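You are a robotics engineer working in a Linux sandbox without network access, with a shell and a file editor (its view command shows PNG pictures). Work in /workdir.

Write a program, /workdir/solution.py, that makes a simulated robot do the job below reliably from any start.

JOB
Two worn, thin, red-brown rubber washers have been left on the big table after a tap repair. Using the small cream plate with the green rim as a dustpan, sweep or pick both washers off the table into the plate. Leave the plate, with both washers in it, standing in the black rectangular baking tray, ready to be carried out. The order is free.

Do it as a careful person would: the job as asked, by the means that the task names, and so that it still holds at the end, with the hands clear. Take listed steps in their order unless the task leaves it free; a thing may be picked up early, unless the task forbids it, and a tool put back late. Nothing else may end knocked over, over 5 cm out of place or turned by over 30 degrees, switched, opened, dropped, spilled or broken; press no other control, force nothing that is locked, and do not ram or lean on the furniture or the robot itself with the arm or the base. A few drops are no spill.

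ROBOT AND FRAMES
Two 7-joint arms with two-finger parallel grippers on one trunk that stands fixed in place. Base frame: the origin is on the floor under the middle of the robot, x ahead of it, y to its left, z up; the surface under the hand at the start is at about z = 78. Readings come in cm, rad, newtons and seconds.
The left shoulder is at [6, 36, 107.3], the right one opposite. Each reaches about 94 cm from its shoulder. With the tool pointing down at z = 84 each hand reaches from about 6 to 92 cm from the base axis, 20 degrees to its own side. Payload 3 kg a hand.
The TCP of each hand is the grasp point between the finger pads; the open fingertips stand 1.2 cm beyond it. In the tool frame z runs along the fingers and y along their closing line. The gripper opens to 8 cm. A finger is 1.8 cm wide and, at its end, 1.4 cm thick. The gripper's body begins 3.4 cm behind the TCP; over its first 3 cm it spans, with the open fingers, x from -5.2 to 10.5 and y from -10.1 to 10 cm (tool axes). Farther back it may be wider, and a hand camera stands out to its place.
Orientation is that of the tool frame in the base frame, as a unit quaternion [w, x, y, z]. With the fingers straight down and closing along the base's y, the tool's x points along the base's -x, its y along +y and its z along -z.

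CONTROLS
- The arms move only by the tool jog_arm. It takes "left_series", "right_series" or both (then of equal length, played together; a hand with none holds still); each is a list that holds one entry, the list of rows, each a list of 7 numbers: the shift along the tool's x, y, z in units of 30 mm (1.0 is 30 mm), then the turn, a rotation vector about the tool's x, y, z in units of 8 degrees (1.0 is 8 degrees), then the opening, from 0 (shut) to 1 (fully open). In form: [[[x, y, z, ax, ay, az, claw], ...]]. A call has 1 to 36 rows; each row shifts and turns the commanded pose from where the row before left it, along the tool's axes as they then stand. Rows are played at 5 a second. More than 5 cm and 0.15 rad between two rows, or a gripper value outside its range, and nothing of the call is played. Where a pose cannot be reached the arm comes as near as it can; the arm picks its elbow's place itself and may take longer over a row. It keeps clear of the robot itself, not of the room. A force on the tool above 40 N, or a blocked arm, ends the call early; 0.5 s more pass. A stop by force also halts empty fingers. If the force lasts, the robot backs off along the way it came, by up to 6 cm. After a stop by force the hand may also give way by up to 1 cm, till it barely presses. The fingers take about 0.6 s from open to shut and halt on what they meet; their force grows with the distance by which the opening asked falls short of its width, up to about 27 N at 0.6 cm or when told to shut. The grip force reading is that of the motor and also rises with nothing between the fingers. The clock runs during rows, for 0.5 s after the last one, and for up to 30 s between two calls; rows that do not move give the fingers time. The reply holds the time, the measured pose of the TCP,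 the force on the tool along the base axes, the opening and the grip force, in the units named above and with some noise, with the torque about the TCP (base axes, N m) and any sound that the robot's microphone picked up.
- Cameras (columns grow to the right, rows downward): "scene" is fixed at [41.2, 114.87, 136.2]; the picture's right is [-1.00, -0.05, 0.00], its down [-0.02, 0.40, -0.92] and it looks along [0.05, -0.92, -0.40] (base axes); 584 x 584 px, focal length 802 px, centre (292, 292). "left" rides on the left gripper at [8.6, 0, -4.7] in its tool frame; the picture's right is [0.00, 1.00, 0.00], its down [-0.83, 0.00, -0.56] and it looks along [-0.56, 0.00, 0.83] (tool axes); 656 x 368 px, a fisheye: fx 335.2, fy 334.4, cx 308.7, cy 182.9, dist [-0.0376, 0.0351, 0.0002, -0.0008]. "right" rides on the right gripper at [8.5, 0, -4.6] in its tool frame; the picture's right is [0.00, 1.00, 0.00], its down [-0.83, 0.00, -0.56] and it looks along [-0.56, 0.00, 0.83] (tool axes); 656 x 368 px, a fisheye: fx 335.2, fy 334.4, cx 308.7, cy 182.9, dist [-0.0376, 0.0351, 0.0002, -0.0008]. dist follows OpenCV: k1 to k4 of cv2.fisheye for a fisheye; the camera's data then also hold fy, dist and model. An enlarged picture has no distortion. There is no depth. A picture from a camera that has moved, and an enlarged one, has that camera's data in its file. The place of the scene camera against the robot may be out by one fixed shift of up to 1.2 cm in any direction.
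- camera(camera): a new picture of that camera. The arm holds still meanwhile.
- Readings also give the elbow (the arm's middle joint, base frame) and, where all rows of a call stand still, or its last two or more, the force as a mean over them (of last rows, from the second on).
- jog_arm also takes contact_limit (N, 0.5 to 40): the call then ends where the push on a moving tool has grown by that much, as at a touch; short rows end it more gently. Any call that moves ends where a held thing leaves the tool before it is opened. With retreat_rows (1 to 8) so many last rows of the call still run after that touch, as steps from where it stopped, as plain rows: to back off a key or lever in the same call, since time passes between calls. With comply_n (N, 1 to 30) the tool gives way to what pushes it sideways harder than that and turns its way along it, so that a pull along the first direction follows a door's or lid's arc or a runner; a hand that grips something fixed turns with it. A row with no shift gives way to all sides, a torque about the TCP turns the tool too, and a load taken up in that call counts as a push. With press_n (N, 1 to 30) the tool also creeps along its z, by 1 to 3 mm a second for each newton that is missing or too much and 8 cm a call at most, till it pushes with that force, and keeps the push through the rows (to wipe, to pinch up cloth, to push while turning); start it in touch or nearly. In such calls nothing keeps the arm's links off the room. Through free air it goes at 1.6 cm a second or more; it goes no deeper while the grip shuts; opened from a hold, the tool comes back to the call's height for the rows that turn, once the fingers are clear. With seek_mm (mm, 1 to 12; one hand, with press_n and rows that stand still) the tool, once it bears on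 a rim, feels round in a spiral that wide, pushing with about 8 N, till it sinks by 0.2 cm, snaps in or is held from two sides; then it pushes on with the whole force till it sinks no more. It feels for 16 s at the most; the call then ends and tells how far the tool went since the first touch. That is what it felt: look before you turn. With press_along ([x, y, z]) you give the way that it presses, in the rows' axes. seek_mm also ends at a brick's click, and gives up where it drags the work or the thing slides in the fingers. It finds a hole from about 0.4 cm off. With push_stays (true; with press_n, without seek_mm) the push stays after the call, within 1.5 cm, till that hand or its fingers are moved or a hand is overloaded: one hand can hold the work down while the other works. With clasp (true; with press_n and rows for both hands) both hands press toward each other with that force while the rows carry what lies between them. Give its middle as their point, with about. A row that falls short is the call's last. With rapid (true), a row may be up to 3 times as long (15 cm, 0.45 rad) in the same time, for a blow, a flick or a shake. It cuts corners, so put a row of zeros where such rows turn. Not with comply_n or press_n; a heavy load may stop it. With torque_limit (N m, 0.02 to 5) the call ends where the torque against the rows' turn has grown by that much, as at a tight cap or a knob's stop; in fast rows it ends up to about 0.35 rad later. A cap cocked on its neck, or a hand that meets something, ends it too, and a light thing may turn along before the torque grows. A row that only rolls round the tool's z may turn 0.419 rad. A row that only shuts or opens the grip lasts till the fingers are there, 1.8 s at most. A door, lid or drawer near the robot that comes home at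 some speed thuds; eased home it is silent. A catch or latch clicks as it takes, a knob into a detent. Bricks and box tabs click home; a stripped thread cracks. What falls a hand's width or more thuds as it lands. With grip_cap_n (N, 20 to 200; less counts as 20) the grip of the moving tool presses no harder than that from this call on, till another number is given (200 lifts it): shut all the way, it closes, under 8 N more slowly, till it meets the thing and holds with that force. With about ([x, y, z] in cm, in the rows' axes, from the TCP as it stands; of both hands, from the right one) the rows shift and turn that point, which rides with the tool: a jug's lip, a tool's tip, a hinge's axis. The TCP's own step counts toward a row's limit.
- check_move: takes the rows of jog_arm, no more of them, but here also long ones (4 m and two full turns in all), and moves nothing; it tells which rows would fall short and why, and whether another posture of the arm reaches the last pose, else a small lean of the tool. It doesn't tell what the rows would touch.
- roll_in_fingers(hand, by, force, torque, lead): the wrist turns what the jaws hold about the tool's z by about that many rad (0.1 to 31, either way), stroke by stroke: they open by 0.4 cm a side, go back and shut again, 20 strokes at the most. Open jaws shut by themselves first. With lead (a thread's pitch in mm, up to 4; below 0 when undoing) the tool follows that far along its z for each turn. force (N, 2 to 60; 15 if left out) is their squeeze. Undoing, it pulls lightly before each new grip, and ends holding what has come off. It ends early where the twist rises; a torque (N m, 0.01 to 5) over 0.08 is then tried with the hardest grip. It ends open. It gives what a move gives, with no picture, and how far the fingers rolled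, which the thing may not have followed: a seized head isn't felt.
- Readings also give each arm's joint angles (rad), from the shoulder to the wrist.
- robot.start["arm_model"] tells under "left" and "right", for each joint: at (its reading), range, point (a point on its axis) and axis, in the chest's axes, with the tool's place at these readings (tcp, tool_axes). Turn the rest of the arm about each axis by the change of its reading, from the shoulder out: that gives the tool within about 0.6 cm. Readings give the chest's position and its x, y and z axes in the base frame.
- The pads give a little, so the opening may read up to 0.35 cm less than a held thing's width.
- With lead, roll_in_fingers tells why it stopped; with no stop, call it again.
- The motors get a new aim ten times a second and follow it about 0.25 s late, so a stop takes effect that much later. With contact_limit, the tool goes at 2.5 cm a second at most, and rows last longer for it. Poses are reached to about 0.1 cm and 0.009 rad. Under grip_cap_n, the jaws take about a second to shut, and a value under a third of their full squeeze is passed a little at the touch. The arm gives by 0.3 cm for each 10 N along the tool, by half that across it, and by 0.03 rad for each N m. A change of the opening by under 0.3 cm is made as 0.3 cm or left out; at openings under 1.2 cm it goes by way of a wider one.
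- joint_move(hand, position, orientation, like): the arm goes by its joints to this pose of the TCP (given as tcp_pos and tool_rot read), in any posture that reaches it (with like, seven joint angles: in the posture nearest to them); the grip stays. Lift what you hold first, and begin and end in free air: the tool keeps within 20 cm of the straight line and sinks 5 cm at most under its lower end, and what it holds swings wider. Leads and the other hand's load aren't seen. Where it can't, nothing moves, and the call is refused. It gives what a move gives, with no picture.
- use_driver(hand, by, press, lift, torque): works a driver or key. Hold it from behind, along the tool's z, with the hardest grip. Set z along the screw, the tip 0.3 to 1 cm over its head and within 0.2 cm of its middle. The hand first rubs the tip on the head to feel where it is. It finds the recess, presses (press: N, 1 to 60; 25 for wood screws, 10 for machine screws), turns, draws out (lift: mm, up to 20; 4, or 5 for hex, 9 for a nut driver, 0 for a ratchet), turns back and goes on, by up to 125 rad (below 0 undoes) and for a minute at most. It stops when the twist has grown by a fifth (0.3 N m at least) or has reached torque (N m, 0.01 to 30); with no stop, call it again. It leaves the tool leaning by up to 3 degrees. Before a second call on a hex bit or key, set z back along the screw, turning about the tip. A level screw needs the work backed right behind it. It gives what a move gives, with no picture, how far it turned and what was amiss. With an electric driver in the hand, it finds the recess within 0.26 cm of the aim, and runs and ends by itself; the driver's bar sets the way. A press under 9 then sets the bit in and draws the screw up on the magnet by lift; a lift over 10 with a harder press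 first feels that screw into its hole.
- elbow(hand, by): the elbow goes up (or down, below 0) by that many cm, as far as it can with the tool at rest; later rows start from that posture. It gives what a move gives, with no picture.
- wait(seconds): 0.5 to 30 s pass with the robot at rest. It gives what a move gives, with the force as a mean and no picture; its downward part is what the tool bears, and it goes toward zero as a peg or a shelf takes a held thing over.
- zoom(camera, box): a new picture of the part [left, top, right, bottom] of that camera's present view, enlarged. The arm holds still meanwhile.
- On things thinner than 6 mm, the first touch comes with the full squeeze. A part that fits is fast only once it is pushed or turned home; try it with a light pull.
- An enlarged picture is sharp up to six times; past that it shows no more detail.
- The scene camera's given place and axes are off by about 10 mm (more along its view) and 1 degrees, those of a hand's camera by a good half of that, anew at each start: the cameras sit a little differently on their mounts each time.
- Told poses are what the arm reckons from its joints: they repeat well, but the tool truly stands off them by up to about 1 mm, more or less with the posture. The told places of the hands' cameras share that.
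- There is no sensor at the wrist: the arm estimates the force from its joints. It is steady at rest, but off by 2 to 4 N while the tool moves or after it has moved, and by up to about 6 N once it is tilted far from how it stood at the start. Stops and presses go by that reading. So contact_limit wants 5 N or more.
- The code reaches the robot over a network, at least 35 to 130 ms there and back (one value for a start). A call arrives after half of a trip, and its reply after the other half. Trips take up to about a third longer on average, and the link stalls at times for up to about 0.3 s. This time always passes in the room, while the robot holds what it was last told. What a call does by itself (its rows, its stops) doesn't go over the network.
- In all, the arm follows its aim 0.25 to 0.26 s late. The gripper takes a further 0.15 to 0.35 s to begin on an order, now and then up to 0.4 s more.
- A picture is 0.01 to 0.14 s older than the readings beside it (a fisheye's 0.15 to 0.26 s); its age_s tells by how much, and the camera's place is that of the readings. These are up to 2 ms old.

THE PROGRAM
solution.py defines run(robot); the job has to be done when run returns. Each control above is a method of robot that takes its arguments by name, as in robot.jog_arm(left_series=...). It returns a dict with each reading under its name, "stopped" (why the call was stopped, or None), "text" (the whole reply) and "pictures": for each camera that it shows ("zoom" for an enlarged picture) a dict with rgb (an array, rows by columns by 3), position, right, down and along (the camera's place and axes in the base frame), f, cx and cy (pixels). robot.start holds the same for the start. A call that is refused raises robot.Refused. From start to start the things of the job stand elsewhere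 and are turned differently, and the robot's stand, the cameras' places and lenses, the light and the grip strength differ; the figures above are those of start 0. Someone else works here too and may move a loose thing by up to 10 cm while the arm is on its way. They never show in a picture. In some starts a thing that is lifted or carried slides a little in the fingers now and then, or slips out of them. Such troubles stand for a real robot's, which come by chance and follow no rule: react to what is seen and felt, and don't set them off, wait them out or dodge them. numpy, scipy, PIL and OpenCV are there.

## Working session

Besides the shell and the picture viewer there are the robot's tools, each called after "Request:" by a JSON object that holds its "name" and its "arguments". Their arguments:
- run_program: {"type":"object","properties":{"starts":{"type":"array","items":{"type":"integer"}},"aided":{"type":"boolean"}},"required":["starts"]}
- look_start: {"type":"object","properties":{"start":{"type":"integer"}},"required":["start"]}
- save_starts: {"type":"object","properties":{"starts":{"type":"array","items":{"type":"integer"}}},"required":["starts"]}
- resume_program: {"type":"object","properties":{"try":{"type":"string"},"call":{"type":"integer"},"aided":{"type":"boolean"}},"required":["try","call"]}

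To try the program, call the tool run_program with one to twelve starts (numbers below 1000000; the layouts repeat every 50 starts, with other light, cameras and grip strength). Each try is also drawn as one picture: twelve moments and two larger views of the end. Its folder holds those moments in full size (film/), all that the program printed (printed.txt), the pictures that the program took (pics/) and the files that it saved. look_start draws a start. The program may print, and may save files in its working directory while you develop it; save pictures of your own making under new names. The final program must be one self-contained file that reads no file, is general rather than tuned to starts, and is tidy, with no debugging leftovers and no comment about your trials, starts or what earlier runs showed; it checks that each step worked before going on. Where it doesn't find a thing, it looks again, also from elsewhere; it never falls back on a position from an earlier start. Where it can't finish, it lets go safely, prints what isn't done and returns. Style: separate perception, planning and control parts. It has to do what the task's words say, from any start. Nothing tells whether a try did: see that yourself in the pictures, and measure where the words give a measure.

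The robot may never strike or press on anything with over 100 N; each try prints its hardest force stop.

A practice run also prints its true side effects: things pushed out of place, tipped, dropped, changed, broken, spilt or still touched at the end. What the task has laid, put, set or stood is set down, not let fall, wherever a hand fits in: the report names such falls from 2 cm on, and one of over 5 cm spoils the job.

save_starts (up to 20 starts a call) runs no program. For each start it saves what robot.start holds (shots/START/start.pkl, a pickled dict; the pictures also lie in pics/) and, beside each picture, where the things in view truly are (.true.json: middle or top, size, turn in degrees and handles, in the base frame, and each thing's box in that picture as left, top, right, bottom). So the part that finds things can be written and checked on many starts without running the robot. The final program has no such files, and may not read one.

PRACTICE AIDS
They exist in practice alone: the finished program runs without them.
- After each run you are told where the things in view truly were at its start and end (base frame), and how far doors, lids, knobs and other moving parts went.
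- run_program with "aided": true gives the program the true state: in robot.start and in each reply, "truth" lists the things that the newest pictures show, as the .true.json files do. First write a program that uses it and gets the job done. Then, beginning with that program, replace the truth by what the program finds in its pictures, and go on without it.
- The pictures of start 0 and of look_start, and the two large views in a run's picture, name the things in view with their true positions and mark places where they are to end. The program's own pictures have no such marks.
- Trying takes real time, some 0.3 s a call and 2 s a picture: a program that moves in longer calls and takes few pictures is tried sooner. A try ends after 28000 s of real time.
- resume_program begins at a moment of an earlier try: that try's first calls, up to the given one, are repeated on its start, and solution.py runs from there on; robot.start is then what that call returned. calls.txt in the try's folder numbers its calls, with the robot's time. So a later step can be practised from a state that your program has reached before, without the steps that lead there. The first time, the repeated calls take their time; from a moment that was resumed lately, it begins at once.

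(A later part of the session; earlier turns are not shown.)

Request:
{"name": "run_program", "arguments": {"starts": [0,8,10,21,23,24,4,5,6,7,9,11], "aided": true}}

```text
start 0: the program ran to its end; ended at 350 s after 206 calls; force stops 0; side effects: none; picture: runs/017_start0/film.png
truly, at the start (base frame, cm): tap washer middle [57.6, 4.8, 78.1], turned -25.0 degrees; small plate middle [37.0, -21.6, 79.2], turned -133.0 degrees; tap washer middle [63.8, -14.4, 78.1], turned 45.0 degrees; baking tray middle [73.0, 16.0, 79.2], turned -53.0 degrees; empty carboy middle [72.4, -40.0, 103.0], turned 103.0 degrees; cork middle [65.7, -9.1, 79.2], turned 45.0 degrees; carboy cap middle [72.8, -41.7, 127.0], turned 45.0 degrees
truly, at the end (base frame, cm): tap washer middle [74.1, 11.6, 79.0], turned 44.0 degrees; small plate middle [73.0, 16.1, 79.6], turned -83.0 degrees; tap washer middle [71.7, 11.5, 79.0], turned 126.0 degrees; baking tray middle [73.0, 16.0, 79.2], turned -53.0 degrees; cork middle [65.7, -9.1, 79.2], turned 45.0 degrees; disc player plug middle [85.2, 42.1, 81.2], turned 45.0 degrees; disc player cord middle [94.0, 50.9, 89.5]
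Setback: the plate has slid in the fingers.
Done: the plate stands in the tray with both washers in it.

start 8: the program ran to its end; ended at 270 s after 174 calls; force stops 0; side effects: none; picture: runs/017_start8/film.png
truly, at the start (base frame, cm): tap washer middle [61.7, -1.2, 78.1], turned 116.0 degrees; small plate middle [45.2, -30.9, 79.2], turned -139.0 degrees; tap washer middle [53.0, -20.2, 78.1], turned -37.0 degrees; baking tray middle [78.7, 9.4, 79.2], turned 121.0 degrees; cork middle [65.7, -16.2, 79.2], turned 45.0 degrees; empty carboy middle [72.4, -47.0, 103.0], turned 103.0 degrees
truly, at the end (base frame, cm): tap washer middle [79.9, 11.7, 79.0], turned 83.0 degrees; small plate middle [78.7, 9.4, 79.6], turned -138.0 degrees; tap washer middle [80.4, 7.8, 79.0], turned 14.0 degrees; baking tray middle [78.7, 9.4, 79.2], turned 121.0 degrees; disc player plug middle [85.2, 35.0, 81.2], turned 45.0 degrees; cork middle [65.7, -16.2, 79.2], turned 45.0 degrees; disc player cord middle [94.0, 43.8, 89.5]; wrapped sweet middle [106.3, -5.3, 80.8], turned -147.0 degrees; wrapped sweet middle [102.3, -11.8, 80.8], turned -97.0 degrees; wrapped sweet middle [103.9, -8.3, 79.2], turned -122.0 degrees
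Done: the plate stands in the tray with both washers in it.

start 10: the program ran to its end; ended at 318 s after 196 calls; force stops 0; side effects: none; picture: runs/017_start10/film.png
truly, at the start (base frame, cm): tap washer middle [56.0, 12.2, 78.1], turned -90.0 degrees; small plate middle [57.1, -25.8, 79.2], turned 163.0 degrees; tap washer middle [45.0, -1.1, 78.1], turned -54.0 degrees; baking tray middle [63.5, 28.3, 79.2], turned 0.0 degrees; cork middle [67.9, 5.0, 79.2], turned 90.0 degrees; empty carboy middle [94.5, -12.0, 103.0], turned 148.0 degrees; wrapped sweet middle [90.6, 34.0, 80.8], turned -52.0 degrees; disc player plug middle [45.5, 55.0, 81.2], turned 90.0 degrees; wrapped sweet middle [89.3, 37.7, 79.2], turned -77.0 degrees; wrapped sweet middle [88.9, 41.5, 80.8], turned -102.0 degrees; wrapped sweet middle [92.4, 38.1, 82.4], turned -98.0 degrees; wrapped sweet middle [93.8, 32.0, 79.2], turned -28.0 degrees; wrapped sweet middle [92.5, 38.8, 80.8], turned -80.0 degrees; wrapped sweet middle [92.4, 39.5, 79.2], turned -89.0 degrees
truly, at the end (base frame, cm): tap washer middle [64.0, 27.0, 79.0], turned 105.0 degrees; small plate middle [63.1, 29.1, 79.6], turned -71.0 degrees; tap washer middle [61.2, 30.0, 79.0], turned 97.0 degrees; baking tray middle [63.4, 28.2, 79.2], turned 0.0 degrees; disc player plug middle [45.5, 55.0, 81.2], turned 90.0 degrees; cork middle [67.9, 5.0, 79.2], turned 90.0 degrees; wrapped sweet middle [90.6, 34.0, 80.8], turned -52.0 degrees; wrapped sweet middle [88.9, 41.5, 80.8], turned -102.0 degrees; disc player cord middle [45.5, 67.5, 89.5]; wrapped sweet middle [89.3, 37.7, 79.2], turned -77.0 degrees; wrapped sweet middle [92.4, 38.1, 82.4], turned -98.0 degrees; wrapped sweet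 middle [92.5, 38.8, 80.8], turned -80.0 degrees; wrapped sweet middle [92.4, 39.5, 79.2], turned -89.0 degrees; wrapped sweet middle [93.8, 32.0, 79.2], turned -28.0 degrees; wrapped sweet middle [90.9, 44.8, 79.2], turned -127.0 degrees
Setback: a pose is out of the arm's reach.
Setback: the plate is not to be seen.
Done: the plate stands in the tray with both washers in it.

start 21: the program ran to its end; ended at 404 s after 242 calls; force stops 0; side effects: none; picture: runs/017_start21/film.png
truly, at the start (base frame, cm): tap washer middle [34.5, 39.5, 78.1], turned -87.0 degrees; small plate middle [49.5, 5.9, 79.2], turned -94.0 degrees; tap washer middle [31.3, 23.9, 78.1], turned -66.0 degrees; baking tray middle [43.5, 58.5, 79.2], turned 10.0 degrees; empty carboy middle [79.5, 18.0, 103.0], turned 148.0 degrees; cork middle [52.9, 35.0, 79.2], turned 90.0 degrees
truly, at the end (base frame, cm): tap washer middle [40.1, 56.2, 79.0], turned 105.0 degrees; small plate middle [42.8, 58.4, 79.6], turned -118.0 degrees; tap washer middle [43.4, 55.9, 79.0], turned -99.0 degrees; baking tray middle [43.5, 58.5, 79.2], turned 10.0 degrees; cork middle [52.9, 35.0, 79.2], turned 90.0 degrees; disc player plug middle [30.5, 85.0, 81.2], turned 90.0 degrees; disc player cord middle [30.5, 97.4, 89.5]
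Setback: stopped in row 13 (left hand): the held thing left the tool; 
Setback: the plate has slid in the fingers.
Done: the plate stands in the tray with both washers in it.

start 23: the program ran to its end; ended at 274 s after 176 calls; force stops 0; side effects: none; picture: runs/017_start23/film.png
truly, at the start (base frame, cm): tap washer middle [37.6, 39.6, 78.1], turned 90.0 degrees; small plate middle [45.0, 5.4, 79.2], turned -61.0 degrees; tap washer middle [37.0, 31.8, 78.1], turned 176.0 degrees; baking tray middle [38.2, 59.8, 79.2], turned -17.0 degrees; empty carboy middle [79.5, 18.0, 103.0], turned 148.0 degrees; cork middle [52.9, 35.0, 79.2], turned 90.0 degrees; disc player plug middle [30.5, 85.0, 81.2], turned 90.0 degrees
truly, at the end (base frame, cm): tap washer middle [35.5, 58.0, 79.0], turned 144.0 degrees; small plate middle [37.7, 59.5, 79.6], turned -50.0 degrees; tap washer middle [39.3, 58.0, 79.0], turned 156.0 degrees; baking tray middle [38.2, 59.8, 79.2], turned -17.0 degrees; disc player plug middle [30.5, 85.0, 81.2], turned 90.0 degrees; cork middle [52.9, 35.0, 79.2], turned 90.0 degrees; disc player cord middle [30.4, 97.4, 89.5]
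Done: the plate stands in the tray with both washers in it.

start 24: the program ran to its end; ended at 261 s after 170 calls; force stops 0; side effects: none; picture: runs/017_start24/film.png
truly, at the start (base frame, cm): tap washer middle [36.9, 42.4, 78.1], turned 2.0 degrees; small plate middle [32.8, 20.9, 79.2], turned 113.0 degrees; tap washer middle [47.0, 33.5, 78.1], turned -175.0 degrees; baking tray middle [53.5, 62.1, 79.2], turned -91.0 degrees; cork middle [52.9, 35.0, 79.2], turned 90.0 degrees; wrapped sweet middle [75.6, 64.0, 80.8], turned -52.0 degrees; wrapped sweet middle [74.3, 67.7, 79.2], turned -77.0 degrees; wrapped sweet middle [73.9, 71.5, 80.8], turned -102.0 degrees; wrapped sweet middle [77.4, 68.1, 82.4], turned -98.0 degrees; disc player plug middle [30.5, 85.0, 81.2], turned 90.0 degrees; wrapped sweet middle [78.8, 62.0, 79.2], turned -28.0 degrees; wrapped sweet middle [77.5, 68.8, 80.8], turned -80.0 degrees; empty carboy middle [79.5, 18.0, 103.0], turned 148.0 degrees; wrapped sweet middle [77.4, 69.5, 79.2], turned -89.0 degrees; wrapped sweet middle [82.5, 60.7, 80.8], turned 2.0 degrees; wrapped sweet middle [75.9, 74.8, 79.2], turned -127.0 degrees
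truly, at the end (base frame, cm): tap washer middle [50.6, 61.7, 79.0], turned -6.0 degrees; small plate middle [52.9, 62.1, 79.6], turned 136.0 degrees; tap washer middle [53.6, 60.3, 79.0], turned 170.0 degrees; baking tray middle [53.5, 62.1, 79.2], turned -91.0 degrees; cork middle [52.9, 35.0, 79.2], turned 90.0 degrees; wrapped sweet middle [75.6, 64.0, 80.8], turned -52.0 degrees; wrapped sweet middle [73.9, 71.5, 80.8], turned -102.0 degrees; wrapped sweet middle [74.3, 67.7, 79.2], turned -77.0 degrees; disc player plug middle [30.5, 85.0, 81.2], turned 90.0 degrees; wrapped sweet middle [77.4, 68.1, 82.4], turned -98.0 degrees; wrapped sweet middle [77.5, 68.8, 80.8], turned -80.0 degrees; wrapped sweet middle [78.8, 62.0, 79.2], turned -28.0 degrees; wrapped sweet middle [77.4, 69.5, 79.2], turned -89.0 degrees; wrapped sweet middle [75.9, 74.8, 79.2], turned -127.0 degrees; wrapped sweet middle [82.5, 60.7, 80.8], turned 2.0 degrees; wrapped sweet middle [82.5, 69.5, 82.4], turned -84.0 degrees
Done: the plate stands in the tray with both washers in it.

start 4: the program ran to its end; ended at 383 s after 244 calls; force stops 0; side effects: none; picture: runs/017_start4/film.png
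truly, at the start (base frame, cm): tap washer middle [59.2, 8.3, 78.1], turned -107.0 degrees; small plate middle [35.3, -12.9, 79.2], turned 138.0 degrees; tap washer middle [57.1, 3.3, 78.1], turned 49.0 degrees; baking tray middle [80.3, 18.0, 79.2], turned -41.0 degrees; cork middle [65.7, -9.1, 79.2], turned 45.0 degrees; empty carboy middle [72.4, -40.0, 103.0], turned 103.0 degrees; disc player plug middle [85.2, 42.1, 81.2], turned 45.0 degrees; glass stopper middle [86.0, -32.5, 84.7], turned 45.0 degrees
truly, at the end (base frame, cm): tap washer middle [76.6, 21.2, 79.0], turned -85.0 degrees; small plate middle [79.7, 18.6, 79.6], turned -163.0 degrees; tap washer middle [80.8, 16.2, 79.0], turned 59.0 degrees; baking tray middle [80.3, 18.0, 79.2], turned -41.0 degrees; disc player plug middle [85.2, 42.1, 81.2], turned 45.0 degrees; cork middle [65.7, -9.1, 79.2], turned 45.0 degrees; disc player cord middle [94.0, 50.9, 89.5]; wrapped sweet middle [106.3, 1.8, 80.8], turned -147.0 degrees; wrapped sweet middle [102.3, -4.7, 80.8], turned -97.0 degrees; wrapped sweet middle [103.9, -1.2, 79.2], turned -122.0 degrees
Setback: stopped in row 6 (left hand): the held thing left the tool; t
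Setback: stopped in row 24 (left hand): the held thing left the tool; 
Setback: the fingers missed the washer.
Setback: the fingers missed the washer.
Done: the plate stands in the tray with both washers in it.

start 5: the program ran to its end; ended at 276 s after 169 calls; force stops 0; side effects: none; picture: runs/017_start5/film.png
truly, at the start (base frame, cm): tap washer middle [60.5, 2.7, 78.1], turned -141.0 degrees; small plate middle [39.9, -14.9, 79.2], turned 172.0 degrees; tap washer middle [45.7, 2.0, 78.1], turned 126.0 degrees; baking tray middle [84.1, 9.2, 79.2], turned -139.0 degrees; empty carboy middle [72.4, -40.0, 103.0], turned 103.0 degrees; cork middle [65.7, -9.1, 79.2], turned 45.0 degrees; glass stopper middle [86.0, -32.5, 84.7], turned 45.0 degrees
truly, at the end (base frame, cm): tap washer middle [83.9, 12.6, 79.0], turned -116.0 degrees; small plate middle [83.5, 10.0, 79.6], turned -170.0 degrees; tap washer middle [85.3, 9.0, 79.0], turned 131.0 degrees; baking tray middle [84.1, 9.2, 79.2], turned -139.0 degrees; cork middle [65.7, -9.1, 79.2], turned 45.0 degrees; disc player plug middle [85.2, 42.1, 81.2], turned 45.0 degrees; wrapped sweet middle [102.3, -4.7, 80.8], turned -97.0 degrees; wrapped sweet middle [106.3, 1.8, 80.8], turned -147.0 degrees; wrapped sweet middle [103.9, -1.2, 79.2], turned -122.0 degrees; wrapped sweet middle [106.4, -3.1, 82.4], turned -143.0 degrees; wrapped sweet middle [107.0, -2.7, 80.8], turned -125.0 degrees; wrapped sweet middle [103.1, -8.5, 79.2], turned -73.0 degrees; wrapped sweet middle [107.4, -2.1, 79.2], turned -134.0 degrees; wrapped sweet middle [110.1, 2.7, 79.2], turned -172.0 degrees; wrapped sweet middle [104.8, -11.9, 80.8], turned -43.0 degrees; wrapped sweet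 middle [111.0, -5.7, 82.4], turned -129.0 degrees
Done: the plate stands in the tray with both washers in it.

start 6: the program ran to its end; ended at 254 s after 166 calls; force stops 0; side effects: none; picture: runs/017_start6/film.png
truly, at the start (base frame, cm): tap washer middle [66.5, -3.8, 78.1], turned -124.0 degrees; small plate middle [44.3, -10.3, 79.2], turned -41.0 degrees; tap washer middle [58.8, 1.7, 78.1], turned -40.0 degrees; baking tray middle [84.1, 14.5, 79.2], turned -45.0 degrees; empty carboy middle [72.4, -40.0, 103.0], turned 103.0 degrees; cork middle [65.7, -9.1, 79.2], turned 45.0 degrees
truly, at the end (base frame, cm): tap washer middle [84.5, 17.6, 79.0], turned -112.0 degrees; small plate middle [84.0, 14.9, 79.6], turned -26.0 degrees; tap washer middle [85.8, 13.9, 79.0], turned -42.0 degrees; baking tray middle [84.1, 14.5, 79.2], turned -45.0 degrees; disc player plug middle [85.2, 42.1, 81.2], turned 45.0 degrees; cork middle [65.7, -9.1, 79.2], turned 45.0 degrees; wrapped sweet middle [106.3, 1.8, 80.8], turned -147.0 degrees; wrapped sweet middle [102.3, -4.7, 80.8], turned -97.0 degrees; wrapped sweet middle [103.9, -1.2, 79.2], turned -122.0 degrees; disc player cord middle [94.0, 50.9, 89.5]; wrapped sweet middle [106.4, -3.1, 82.4], turned -143.0 degrees; wrapped sweet middle [107.0, -2.7, 80.8], turned -125.0 degrees; wrapped sweet middle [107.4, -2.1, 79.2], turned -134.0 degrees; wrapped sweet middle [110.1, 2.7, 79.2], turned -172.0 degrees; wrapped sweet middle [103.1, -8.5, 79.2], turned -73.0 degrees; wrapped sweet middle [113.9, 2.6, 80.8], turned 162.0 degrees
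Done: the plate stands in the tray with both washers in it.

start 7: the program ran to its end; ended at 276 s after 172 calls; force stops 0; side effects: none; picture: runs/017_start7/film.png
truly, at the start (base frame, cm): tap washer middle [60.6, 3.9, 78.1], turned 57.0 degrees; small plate middle [38.6, -21.6, 79.2], turned -83.0 degrees; tap washer middle [57.9, -7.6, 78.1], turned -93.0 degrees; baking tray middle [78.1, 17.7, 79.2], turned 142.0 degrees; cork middle [65.7, -9.1, 79.2], turned 45.0 degrees; empty carboy middle [72.4, -40.0, 103.0], turned 103.0 degrees; disc player plug middle [85.2, 42.1, 81.2], turned 45.0 degrees
truly, at the end (base frame, cm): tap washer middle [79.3, 16.9, 79.0], turned 48.0 degrees; small plate middle [78.3, 18.6, 79.6], turned -61.0 degrees; tap washer middle [75.6, 17.9, 79.0], turned -67.0 degrees; baking tray middle [78.2, 18.8, 79.2], turned 142.0 degrees; disc player plug middle [85.2, 42.1, 81.2], turned 45.0 degrees; cork middle [65.7, -9.1, 79.2], turned 45.0 degrees; disc player cord middle [94.0, 50.9, 89.5]; wrapped sweet middle [106.3, 1.8, 80.8], turned -147.0 degrees; wrapped sweet middle [102.3, -4.7, 80.8], turned -97.0 degrees
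Done: the plate stands in the tray with both washers in it.

start 9: the program ran to its end; ended at 252 s after 166 calls; force stops 0; side effects: none; picture: runs/017_start9/film.png
truly, at the start (base frame, cm): tap washer middle [62.6, 1.0, 78.1], turned -89.0 degrees; small plate middle [41.4, -10.8, 79.2], turned -125.0 degrees; tap washer middle [57.5, 1.9, 78.1], turned 172.0 degrees; baking tray middle [71.9, 21.4, 79.2], turned 143.0 degrees; cork middle [65.7, -9.1, 79.2], turned 45.0 degrees; empty carboy middle [72.4, -40.0, 103.0], turned 103.0 degrees; glass stopper middle [86.0, -32.5, 84.7], turned 45.0 degrees
truly, at the end (base frame, cm): tap washer middle [72.4, 19.6, 79.0], turned -62.0 degrees; small plate middle [71.6, 21.3, 79.6], turned -92.0 degrees; tap washer middle [69.0, 20.5, 79.0], turned -120.0 degrees; baking tray middle [71.9, 21.4, 79.2], turned 143.0 degrees; disc player plug middle [85.2, 42.1, 81.2], turned 45.0 degrees; cork middle [65.7, -9.1, 79.2], turned 45.0 degrees; disc player cord middle [94.0, 50.9, 89.5]
Done: the plate stands in the tray with both washers in it.

start 11: the program ran to its end; ended at 255 s after 169 calls; force stops 0; side effects: none; picture: runs/017_start11/film.png
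truly, at the start (base frame, cm): tap washer middle [56.9, 8.1, 78.1], turned 5.0 degrees; small plate middle [39.0, -10.2, 79.2], turned -170.0 degrees; tap washer middle [46.2, 9.0, 78.1], turned -20.0 degrees; baking tray middle [80.6, 15.5, 79.2], turned 45.0 degrees; empty carboy middle [72.4, -40.0, 103.0], turned 103.0 degrees; cork middle [65.7, -9.1, 79.2], turned 45.0 degrees; glass stopper middle [86.0, -32.5, 84.7], turned 45.0 degrees; disc player plug middle [85.2, 42.1, 81.2], turned 45.0 degrees
truly, at the end (base frame, cm): tap washer middle [82.0, 14.8, 79.0], turned 51.0 degrees; small plate middle [80.0, 15.4, 79.6], turned -169.0 degrees; tap washer middle [80.5, 17.7, 79.0], turned -38.0 degrees; baking tray middle [80.0, 15.2, 79.2], turned 45.0 degrees; disc player plug middle [85.2, 42.1, 81.2], turned 45.0 degrees; cork middle [65.7, -9.1, 79.2], turned 45.0 degrees; disc player cord middle [94.0, 50.9, 89.5]; wrapped sweet middle [102.3, -4.7, 80.8], turned -97.0 degrees; wrapped sweet middle [106.3, 1.8, 80.8], turned -147.0 degrees; wrapped sweet middle [103.9, -1.2, 79.2], turned -122.0 degrees; wrapped sweet middle [106.4, -3.1, 82.4], turned -143.0 degrees; wrapped sweet middle [107.0, -2.7, 80.8], turned -125.0 degrees
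Done: the plate stands in the tray with both washers in it.
```

```bash
cd /workdir && python dev/brief.py 017; head -22 runs/017_start10/log.txt | cut -c1-250; echo; grep -n "tray(" runs/017_start7/log.txt runs/017_start11/log.txt | cut -c1-280; echo; sed -n '/left the tool/,/reach_for_plate/p' runs/017_start4/log.txt | grep -v "picture\|look_from" | cut -c1-230 | head -60
```

```text
017_start0 SB:the plate has slid in the fingers.; Done: the plate stands in the tray with both was
017_start4 !79:fetch_washer:the held thing left the tool; th; SB:r6 the held thing left the tool; the commande; !109:fetch_washer:the held thing left the tool; th; SB:r24 the held thing left the tool; the command; SB:the fingers missed the washer.; !134:recover:the held thing left the tool; th; SB:the fingers missed the washer.; !160:recover:the held thing left the tool; th; Done: the plate stands in the tray with both was
017_start5 Done: the plate stands in the tray with both was
017_start6 Done: the plate stands in the tray with both was
017_start7 161:tray moved 1.1 in move_plate; Done: the plate stands in the tray with both was
017_start8 Done: the plate stands in the tray with both was
017_start9 Done: the plate stands in the tray with both was
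017_start10 !11:travel:| left hand out of reach, approa; SB:a pose is out of the arm's reach.; SB:the plate is not to be seen.; Done: the plate stands in the tray with both was
017_start11 Done: the plate stands in the tray with both was
017_start21 !83:fetch_washer:the held thing left the tool; th; SB:r13 the held thing left the tool; the command; SB:the plate has slid in the fingers.; Done: the plate stands in the tray with both was
017_start23 Done: the plate stands in the tray with both was
017_start24 !45:fetch_washer:| left hand out of reach, approa; !71:travel:| left hand out of reach, approa; Done: the plate stands in the tray with both was
1 move t4 p[59.0, 22.9, 103.5] w8.0 F[-1, 0, 0] q[2.1, -0.0, 1.0, 0.2] plate(57.1,-25.8,79.2)/0 tray(63.5,28.3,79.2)/0 washer(56.0,12.2,78.1)/0 washer(45.0,-1.1,78.1)/0 cork(67.9,5.0,79.2)/90 carboy(94.5,-12.0,103.0)/0 
2 look_from/travel/move t7 p[50.0, 8.0, 120.0] w8.0 F[0, 1, 2] q[1.6, 0.2, 1.8, 0.5]  
4 look/keep/picture t8 p[50.0, 8.0, 120.0] w8.0 F[0, 0, 2] q[1.6, 0.2, 1.8, 0.5]  
5 look_from/travel/move t12 p[49.1, -23.2, 102.0] w8.0 F[-1, 0, 0] q[1.3, -0.2, 1.2, 0.9]  
7 look/keep/picture t13 p[49.1, -23.1, 102.0] w8.0 F[-1, 0, 0] q[1.3, -0.2, 1.2, 0.9]  
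8 look_from/travel/move t16 p[54.5, -19.3, 99.0] w8.0 F[0, 0, 0] q[1.3, -0.3, 1.2, -0.2]  
10 look/keep/picture t18 p[54.5, -19.3, 99.0] w8.0 F[0, 0, -1] q[1.3, -0.3, 1.2, -0.2]  
11 look_from/travel/move t21 p[72.5, -6.1, 98.1] w8.0 F[1, 1, 1] q[0.4, -0.2, 1.6, -1.7] carboy(94.8,-11.8,103.0)/0 !!  | left hand out of reach, approached as far as the arm can: row 14 (row 14: the arm is stretched; short by 0.5 c
>> Setback: a pose is out of the arm's reach.
12 recover/move t22 p[72.5, -6.1, 98.0] w8.0 F[1, 1, 1] q[0.4, -0.2, 1.6, -1.7]  
13 look_from/travel/move t29 p[49.9, 7.8, 120.0] w8.0 F[1, 0, 2] q[1.6, 0.1, 1.8, 0.5]  
15 look/keep/picture t30 p[49.9, 7.8, 120.0] w8.0 F[1, 0, 1] q[1.6, 0.1, 1.8, 0.5]  
16 look_from/travel/move t34 p[49.0, -23.3, 101.9] w8.0 F[-1, 1, 0] q[1.3, -0.2, 1.3, 0.9]  
18 look/keep/picture t35 p[49.1, -23.3, 101.9] w8.0 F[0, 1, 0] q[1.3, -0.2, 1.3, 0.9]  
19 look_from/travel/move t38 p[54.4, -19.3, 99.0] w8.0 F[0, 1, 0] q[1.3, -0.3, 1.2, -0.2]  
21 look/keep/picture t39 p[54.5, -19.3, 99.0] w8.0 F[0, 1, 0] q[1.3, -0.3, 1.2, -0.2]  
22 look_from/travel/move t42 p[72.6, -6.0, 98.0] w8.0 F[2, 0, 2] q[0.5, -0.2, 1.6, -1.7]  
24 look/keep/picture t44 p[72.6, -6.0, 98.0] w8.0 F[2, 1, 2] q[0.5, -0.2, 1.6, -1.7]  
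>> Setback: the plate is not to be seen.
25 recover/move t44 p[72.6, -6.0, 98.0] w8.0 F[2, 1, 2] q[0.5, -0.2, 1.6, -1.7]  
26 look_from/travel/move t51 p[49.0, 7.1, 119.9] w8.0 F[0, 1, 3] q[1.6, 0.2, 1.7, 0.6]  
28 look/keep/picture t52 p[49.0, 7.1, 119.9] w8.0 F[0, 1, 3] q[1.6, 0.2, 1.7, 0.6]  

runs/017_start7/log.txt:1:1 move t3 p[60.8, 21.9, 105.1] w8.0 F[0, -2, 1] q[2.0, -0.0, 1.0, 0.3] plate(38.6,-21.6,79.2)/0 tray(78.1,17.7,79.2)/0 washer(60.6,3.9,78.1)/0 washer(57.9,-7.6,78.1)/0 cork(65.7,-9.1,79.2)/90 carboy(72.4,-40.0,103.0)/0 
runs/017_start7/log.txt:118:161 move_plate/put_plate_down/move_while_opening t260 p[78.3, 24.8, 80.0] w6.5 F[1, -2, 3] q[1.4, -0.2, 0.9, 0.2] plate(78.3,18.6,79.6)/0 tray(78.2,18.8,79.2)/0 washer(79.3,16.9,79.0)/0 washer(75.6,17.9,79.0)/0 
runs/017_start11/log.txt:1:1 move t4 p[48.5, 22.8, 99.4] w8.01 F[0, 0, 0] q[2.5, 0.0, 0.8, 0.3] plate(39.0,-10.2,79.2)/0 tray(80.6,15.5,79.2)/0 washer(56.9,8.1,78.1)/0 washer(46.2,9.0,78.1)/0 cork(65.7,-9.1,79.2)/90 carboy(72.4,-40.0,103.0)/0 
runs/017_start11/log.txt:117:158 move_plate/put_plate_down/move_while_opening t239 p[74.2, 12.5, 80.2] w6.48 F[2, 1, 2] q[1.5, -0.3, 0.7, -0.6] plate(80.0,15.4,79.6)/0 tray(80.0,15.2,79.2)/0 washer(82.0,14.8,79.0)/0 washer(80.5,17.7,79.0)/0 

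79 do_next_part/fetch_washer/move t131 p[57.0, 6.6, 82.7] w0.0 F[1, 2, 0] q[2.1, -0.2, 0.6, -0.4] washer(58.3,7.6,78.1)/0 washer(34.8,-14.6,78.6)/0 !! stopped in row 6 (left hand): the held thing left the tool; the commanded pose 
>> Setback: stopped in row 6 (left hand): the held thing left the tool; the commanded pose is now the measured one.
80 recover/move t133 p[57.0, 6.6, 93.0] w0.0 F[-1, 0, -2] q[2.1, -0.1, 0.8, -0.4]  
92 reach_for_washer/travel/set_opening t153 p[50.0, 8.0, 120.0] w4.21 F[-1, -1, -2] q[1.6, 0.2, 1.8, 0.5]  
94 reach_for_washer/travel/move t157 p[58.2, 7.6, 93.0] w4.21 F[-1, -1, 0] q[2.0, -0.1, 0.8, -0.4]  
95 reach_for_washer/travel/move t158 p[58.2, 7.6, 91.3] w4.21 F[0, -2, 1] q[2.0, -0.1, 0.8, -0.4]  
98 reach_for_washer/travel/move t162 p[58.3, 7.5, 82.4] w4.21 F[-1, -1, 1] q[2.0, -0.2, 0.6, -0.4]  
101 do_next_part/fetch_washer/move t164 p[58.2, 7.4, 82.4] w4.21 F[-1, -1, 1] q[2.0, -0.2, 0.6, -0.4]  
103 do_next_part/fetch_washer/feel_down t167 p[58.3, 7.4, 79.9] w4.21 F[-1, -1, 1] q[2.0, -0.2, 0.5, -0.4]  
105 do_next_part/fetch_washer/feel_down t170 p[58.3, 7.4, 79.3] w4.21 F[-1, 0, 1] q[2.0, -0.2, 0.5, -0.4]  !! stopped in row 10 (left hand): the force on the tool changed by as much as was asked; the 
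106 do_next_part/fetch_washer/set_opening t172 p[58.3, 7.4, 79.3] w2.23 F[-1, 0, 1] q[2.0, -0.2, 0.5, -0.4] washer(58.3,7.5,78.2)/3 washer(34.8,-14.6,78.6)/0 
108 do_next_part/fetch_washer/move t174 p[58.2, 7.4, 82.7] w2.23 F[0, 1, 0] q[2.0, -0.2, 0.6, -0.4] washer(58.2,7.5,81.7)/3 washer(34.8,-14.6,78.6)/0 
109 do_next_part/fetch_washer/move t179 p[36.2, -9.1, 82.7] w0.0 F[0, 0, 0] q[2.2, -0.3, 0.5, 0.1] washer(38.9,-6.3,80.0)/17 washer(34.8,-14.6,78.6)/0 !! stopped in row 24 (left hand): the held thing left the tool; the commanded p
>> Setback: stopped in row 24 (left hand): the held thing left the tool; the commanded pose is now the measured one.
110 recover/move t182 p[36.2, -9.1, 93.0] w0.0 F[0, 0, -1] q[2.2, -0.1, 0.7, 0.0]  
119 reach_for_washer/travel/set_opening t198 p[31.5, -6.6, 102.0] w4.18 F[0, 2, 0] q[2.3, 0.1, 0.9, -0.0]  
121 reach_for_washer/travel/move t202 p[38.7, -6.5, 93.2] w4.18 F[0, 1, 0] q[2.2, -0.4, 0.9, -0.8]  
124 reach_for_washer/travel/move t206 p[38.6, -6.6, 84.3] w4.18 F[1, 1, 2] q[2.2, -0.5, 0.8, -0.7]  
127 do_next_part/fetch_washer/move t208 p[38.6, -6.6, 84.3] w4.18 F[1, 1, 2] q[2.2, -0.5, 0.8, -0.7]  
129 do_next_part/fetch_washer/feel_down t211 p[38.6, -6.7, 81.8] w4.18 F[0, 1, 1] q[2.1, -0.6, 0.8, -0.7]  
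131 do_next_part/fetch_washer/feel_down t214 p[38.6, -6.6, 81.3] w4.18 F[0, 1, 3] q[2.1, -0.6, 0.8, -0.6]  !! stopped in row 10 (left hand): the force on the tool changed by as much as was asked; the 
132 do_next_part/fetch_washer/set_opening t216 p[38.7, -6.6, 81.3] w2.23 F[0, 1, 2] q[2.1, -0.6, 0.7, -0.6] washer(38.7,-6.6,79.9)/17 washer(34.8,-14.6,78.6)/0 
133 fetch_washer/set_opening/settle t217 p[38.6, -6.6, 81.4] w0.0 F[0, 2, 4] q[2.1, -0.6, 0.7, -0.6] washer(38.4,-6.7,79.8)/16 washer(34.8,-14.6,78.7)/0 
>> Setback: the fingers missed the washer.
134 recover/move t218 p[38.6, -6.6, 81.4] w0.0 F[0, 1, 2] q[2.1, -0.6, 0.8, -0.6] washer(38.4,-6.7,79.8)/17 washer(34.8,-14.6,78.6)/0 !! stopped in row 1 (left hand): the held thing left the tool; the commanded pose is now the 
144 reach_for_washer/travel/set_opening t237 p[31.4, -6.6, 102.0] w4.21 F[-1, 0, 1] q[2.3, 0.1, 0.9, -0.0]  
146 reach_for_washer/travel/move t241 p[38.2, -7.0, 92.9] w4.21 F[0, 0, 1] q[2.1, -0.4, 1.0, -0.8]  
147 reach_for_washer/travel/move t242 p[38.2, -7.0, 92.9] w4.21 F[-1, 0, 1] q[2.1, -0.4, 1.0, -0.8]  
150 reach_for_washer/travel/move t246 p[38.2, -7.1, 84.0] w4.21 F[-1, 1, 1] q[2.1, -0.6, 0.8, -0.7]  
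153 do_next_part/fetch_washer/move t248 p[38.2, -7.1, 84.1] w4.21 F[0, 1, 2] q[2.1, -0.6, 0.8, -0.7]  
155 do_next_part/fetch_washer/feel_down t251 p[38.2, -7.2, 81.6] w4.21 F[0, 1, 1] q[2.1, -0.6, 0.8, -0.6]  
157 do_next_part/fetch_washer/feel_down t254 p[38.2, -7.1, 81.1] w4.21 F[0, 1, 1] q[2.1, -0.6, 0.8, -0.6]  !! stopped in row 9 (left hand): the force on the tool changed by as much as was asked; the c
158 do_next_part/fetch_washer/set_opening t255 p[38.2, -7.1, 81.1] w2.23 F[-1, 1, 0] q[2.1, -0.6, 0.8, -0.6] washer(38.3,-6.9,79.8)/17 washer(34.8,-14.6,78.6)/0 
159 fetch_washer/set_opening/settle t256 p[38.2, -7.1, 81.2] w0.0 F[-1, 2, 0] q[2.1, -0.6, 0.8, -0.6] plate(35.4,-12.7,79.2)/0 washer(37.0,-7.2,79.5)/17 washer(35.0,-14.4,78.6)/0 
>> Setback: the fingers missed the washer.
160 recover/move t257 p[38.2, -7.1, 81.2] w0.0 F[-1, 2, 0] q[2.1, -0.6, 0.8, -0.6] washer(37.0,-7.2,79.5)/18 washer(35.0,-14.4,78.6)/0 !! stopped in row 1 (left hand): the held thing left the tool; the commanded pose is now the 
163 travel/set_opening/settle t263 p[38.2, -7.1, 93.0] w7.95 F[0, 0, 0] q[2.1, -0.4, 1.0, -0.8] washer(36.8,-8.0,78.9)/12 washer(35.0,-14.4,78.6)/0 
170 reach_for_plate/<genexpr>/can_follow t275 p[31.4, -6.6, 102.1] w7.95 F[1, 2, 0] q[2.3, 0.1, 0.9, -0.0]  !!  | every row is in reach
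```

```bash
cd /workdir && sed -n '/^3[5-9] /,/^12[0-9] /p' runs/017_start24/log.txt | grep -v "picture" | cut -c1-300 | awk 'NR<=52'; grep -c bend_wrist runs/017_*/log.txt
```

```text
36 do_next_part/fetch_washer/move t59 p[47.1, 33.4, 82.6] w4.2 F[0, -1, -1] q[2.6, -1.1, 0.6, 0.4]  
38 do_next_part/fetch_washer/feel_down t62 p[47.1, 33.4, 80.0] w4.2 F[1, -1, -1] q[2.6, -1.2, 0.6, 0.5]  
40 do_next_part/fetch_washer/feel_down t66 p[47.1, 33.5, 79.3] w4.2 F[1, -1, -1] q[2.6, -1.2, 0.6, 0.5]  !! stopped in row 11 (left hand): the force on the tool changed by as much as was asked; the 
41 do_next_part/fetch_washer/set_opening t68 p[47.1, 33.5, 79.3] w2.24 F[1, -1, -1] q[2.6, -1.2, 0.6, 0.5] washer(36.9,42.4,78.1)/0 washer(47.0,33.5,78.2)/0 
43 do_next_part/fetch_washer/move t70 p[47.1, 33.5, 82.8] w2.24 F[0, 0, -1] q[2.6, -1.1, 0.6, 0.4] washer(36.9,42.4,78.1)/0 washer(47.0,33.5,81.7)/0 
44 do_next_part/fetch_washer/move t75 p[32.8, 19.0, 82.7] w2.24 F[1, -1, 0] q[2.9, -0.8, 0.3, 0.1] washer(36.9,42.4,78.1)/0 washer(32.7,19.1,81.7)/1 
45 do_next_part/fetch_washer/bend_wrist t76 p[32.8, 19.0, 82.8] w2.24 F[1, -1, 0] q[2.9, -0.8, 0.3, 0.1]  !!  | left hand out of reach, approached as far as the arm can: row 1
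49 fetch_washer/lay_washer_down/feel_down t80 p[32.8, 19.0, 80.5] w2.24 F[0, -1, 1] q[2.9, -0.8, 0.2, 0.0] washer(36.9,42.4,78.1)/0 washer(32.7,19.1,79.4)/1 
50 lay_washer_down/feel_down/settle t81 p[32.8, 19.0, 80.5] w2.24 F[0, -1, 1] q[2.9, -0.8, 0.2, 0.0] washer(36.9,42.4,78.1)/0 washer(32.7,19.2,79.4)/1 
51 fetch_washer/lay_washer_down/feel_down t84 p[32.8, 19.0, 79.7] w2.24 F[-1, 0, 2] q[2.9, -0.9, 0.2, 0.1] washer(36.9,42.4,78.1)/0 washer(32.7,19.1,78.7)/1 !! stopped in row 10 (left hand): the force on the tool changed by as much as was asked; the 
52 fetch_washer/lay_washer_down/move t84 p[32.8, 19.0, 79.9] w2.24 F[1, 0, 0] q[2.9, -0.9, 0.2, 0.1] washer(36.9,42.4,78.1)/0 washer(32.8,19.1,78.9)/1 
53 fetch_washer/lay_washer_down/set_opening t86 p[32.8, 19.0, 79.9] w2.84 F[1, 0, 0] q[2.9, -0.9, 0.2, 0.1] washer(36.9,42.4,78.1)/0 washer(32.7,19.1,78.6)/0 
55 look_from/travel/move t90 p[32.8, 19.0, 93.0] w2.84 F[1, -2, 0] q[2.9, -0.7, 0.8, -0.0]  
56 look_from/travel/set_opening t92 p[32.8, 19.0, 93.0] w8.0 F[1, -1, 0] q[2.9, -0.7, 0.8, -0.0]  
58 look_from/travel/move t97 p[41.2, 55.6, 113.8] w8.0 F[0, -1, 0] q[2.3, -0.6, 1.5, 0.6]  
61 look_from/travel/move t102 p[26.4, 24.6, 102.0] w8.0 F[0, -1, -1] q[3.0, -0.7, 1.4, 0.6]  
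64 reach_for_washer/travel/set_opening t105 p[26.4, 24.6, 102.0] w4.2 F[0, 0, -1] q[3.0, -0.7, 1.4, 0.6]  
66 reach_for_washer/travel/move t108 p[36.8, 42.8, 92.9] w4.2 F[1, -2, 0] q[2.9, -1.2, 1.3, 0.5]  
67 reach_for_washer/travel/move t110 p[36.8, 42.8, 91.2] w4.2 F[1, -1, 0] q[2.9, -1.1, 1.0, 0.4]  
70 reach_for_washer/travel/move t114 p[37.0, 42.4, 82.4] w4.2 F[0, -1, 0] q[2.9, -0.8, 0.3, 0.3]  
71 reach_for_washer/travel/bend_wrist t114 p[37.0, 42.4, 82.4] w4.2 F[0, -1, 0] q[2.9, -0.8, 0.3, 0.3]  !!  | left hand out of reach, approached as far as the arm can: row 1
74 do_next_part/fetch_washer/move t116 p[37.0, 42.4, 82.4] w4.2 F[0, -1, 0] q[2.9, -0.8, 0.3, 0.3]  
76 do_next_part/fetch_washer/feel_down t120 p[37.0, 42.4, 79.9] w4.2 F[0, 0, 0] q[2.9, -0.8, 0.2, 0.4]  
78 do_next_part/fetch_washer/feel_down t123 p[37.0, 42.4, 79.3] w4.2 F[0, 0, 0] q[2.9, -0.9, 0.2, 0.5]  !! stopped in row 9 (left hand): the force on the tool changed by as much as was asked; the c
79 do_next_part/fetch_washer/set_opening t125 p[37.0, 42.4, 79.3] w2.24 F[-1, -1, -1] q[2.9, -0.9, 0.2, 0.5] washer(36.8,42.4,78.2)/0 washer(32.7,19.1,78.6)/0 
81 do_next_part/fetch_washer/move t128 p[37.0, 42.4, 82.7] w2.24 F[1, -1, 0] q[3.0, 0.2, 0.2, -0.3] washer(36.8,42.4,81.7)/0 washer(32.7,19.1,78.6)/0 
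82 do_next_part/fetch_washer/move t133 p[30.8, 21.6, 82.7] w2.24 F[0, -1, -1] q[3.0, 0.9, 0.3, -0.6] washer(30.6,21.7,81.7)/1 washer(32.7,19.1,78.6)/0 
83 do_next_part/fetch_washer/bend_wrist t134 p[30.8, 21.6, 82.6] w2.24 F[0, -1, -1] q[2.9, 1.3, 0.7, -0.9] washer(30.6,21.6,81.6)/1 washer(32.7,19.1,78.6)/0 
87 fetch_washer/lay_washer_down/feel_down t138 p[30.7, 21.5, 80.4] w2.24 F[0, -2, 0] q[2.9, 1.4, 0.6, -0.9] washer(30.6,21.6,79.3)/1 washer(32.7,19.1,78.6)/0 
89 fetch_washer/lay_washer_down/feel_down t142 p[30.8, 21.6, 79.8] w2.24 F[0, -1, 0] q[2.9, 1.5, 0.6, -1.0] washer(30.6,21.6,78.7)/0 washer(32.7,19.1,78.6)/0 !! stopped in row 10 (left hand): the force on the tool changed by as much as was asked; the 
90 fetch_washer/lay_washer_down/move t142 p[30.7, 21.6, 79.9] w2.24 F[-1, -1, -1] q[2.9, 1.5, 0.6, -1.0] washer(30.6,21.6,78.9)/0 washer(32.7,19.1,78.6)/0 
91 fetch_washer/lay_washer_down/set_opening t143 p[30.7, 21.6, 79.9] w2.84 F[-1, -1, -1] q[2.9, 1.5, 0.6, -1.0] washer(30.6,21.6,78.6)/0 washer(32.7,19.1,78.6)/0 
93 look_from/travel/move t148 p[30.7, 21.6, 92.9] w2.84 F[1, -1, -1] q[3.0, 1.0, 1.0, -0.7]  
94 look_from/travel/set_opening t150 p[30.7, 21.6, 92.9] w8.0 F[1, -1, -1] q[3.0, 1.0, 1.0, -0.7]  
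96 look_from/travel/move t155 p[41.1, 55.5, 114.0] w8.0 F[0, -1, 0] q[2.4, 0.4, 1.3, -0.3]  
99 look_from/travel/move t160 p[26.5, 24.6, 102.0] w8.0 F[1, 0, 0] q[3.0, 0.7, 1.5, -0.7]  
102 reach_for_plate/<genexpr>/can_follow t161 p[26.5, 24.6, 102.0] w8.0 F[1, 0, 0] q[3.0, 0.7, 1.5, -0.7]  !!  | every row is in reach
103 reach_for_plate/travel/set_opening t162 p[26.5, 24.6, 102.0] w6.48 F[1, 0, 0] q[3.0, 0.7, 1.5, -0.7]  
105 reach_for_plate/travel/move t165 p[37.2, 26.3, 93.0] w6.48 F[0, -1, 0] q[2.8, 0.9, 1.0, -1.1]  
106 reach_for_plate/travel/move t168 p[37.3, 26.3, 82.8] w6.48 F[-1, -1, 0] q[2.8, 1.1, 0.5, -1.2]  
109 move_plate/hook_plate/move t170 p[37.2, 26.3, 82.8] w6.48 F[-1, -1, 0] q[2.8, 1.1, 0.5, -1.2]  
111 move_plate/hook_plate/feel_down t173 p[37.2, 26.3, 80.3] w6.48 F[-1, -1, 0] q[2.8, 1.2, 0.5, -1.3]  
113 move_plate/hook_plate/feel_down t176 p[37.3, 26.4, 79.6] w6.48 F[0, -1, 0] q[2.8, 1.2, 0.5, -1.3]  !! stopped in row 11 (left hand): the force on the tool changed by as much as was asked; the 
114 move_plate/hook_plate/move t178 p[36.5, 25.2, 79.6] w6.56 F[2, 4, 3] q[2.8, 1.3, 0.5, -1.3] plate(32.7,20.8,79.2)/0 washer(30.5,21.5,78.7)/0 washer(32.7,19.0,78.7)/0 
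115 move_plate/hook_plate/move_while_opening t182 p[37.2, 26.1, 79.8] w3.04 F[0, -1, 0] q[2.8, 1.2, 0.5, -1.3] plate(32.4,20.5,79.3)/2 washer(30.3,21.3,78.8)/2 washer(32.4,18.7,78.8)/2 
116 move_plate/hook_plate/set_opening t188 p[37.2, 26.0, 80.0] w2.56 F[-1, -2, 4] q[2.8, 1.2, 0.6, -1.3] plate(32.5,20.6,79.4)/3 washer(30.3,21.3,78.8)/3 washer(32.4,18.8,78.8)/3 
118 do_next_part/move_plate/move t195 p[36.4, 25.1, 83.1] w0.52 F[0, 0, -2] q[2.7, 1.0, 1.0, -1.3] plate(32.3,20.5,80.9)/20 washer(30.1,21.3,80.0)/20 washer(32.2,18.7,79.8)/20 
119 move_plate/carry_plate/feel_way t197 p[36.4, 25.1, 86.7] w0.44 F[0, 1, -2] q[2.7, 0.9, 1.0, -1.2] plate(32.2,20.5,84.8)/18 washer(30.1,21.4,84.1)/18 washer(32.1,18.8,83.8)/18 
runs/017_start0/log.txt:0
runs/017_start10/log.txt:0
runs/017_start11/log.txt:0
runs/017_start21/log.txt:2
runs/017_start23/log.txt:2
runs/017_start24/log.txt:4
runs/017_start4/log.txt:0
runs/017_start5/log.txt:0
runs/017_start6/log.txt:0
runs/017_start7/log.txt:0
runs/017_start8/log.txt:0
runs/017_start9/log.txt:0
```

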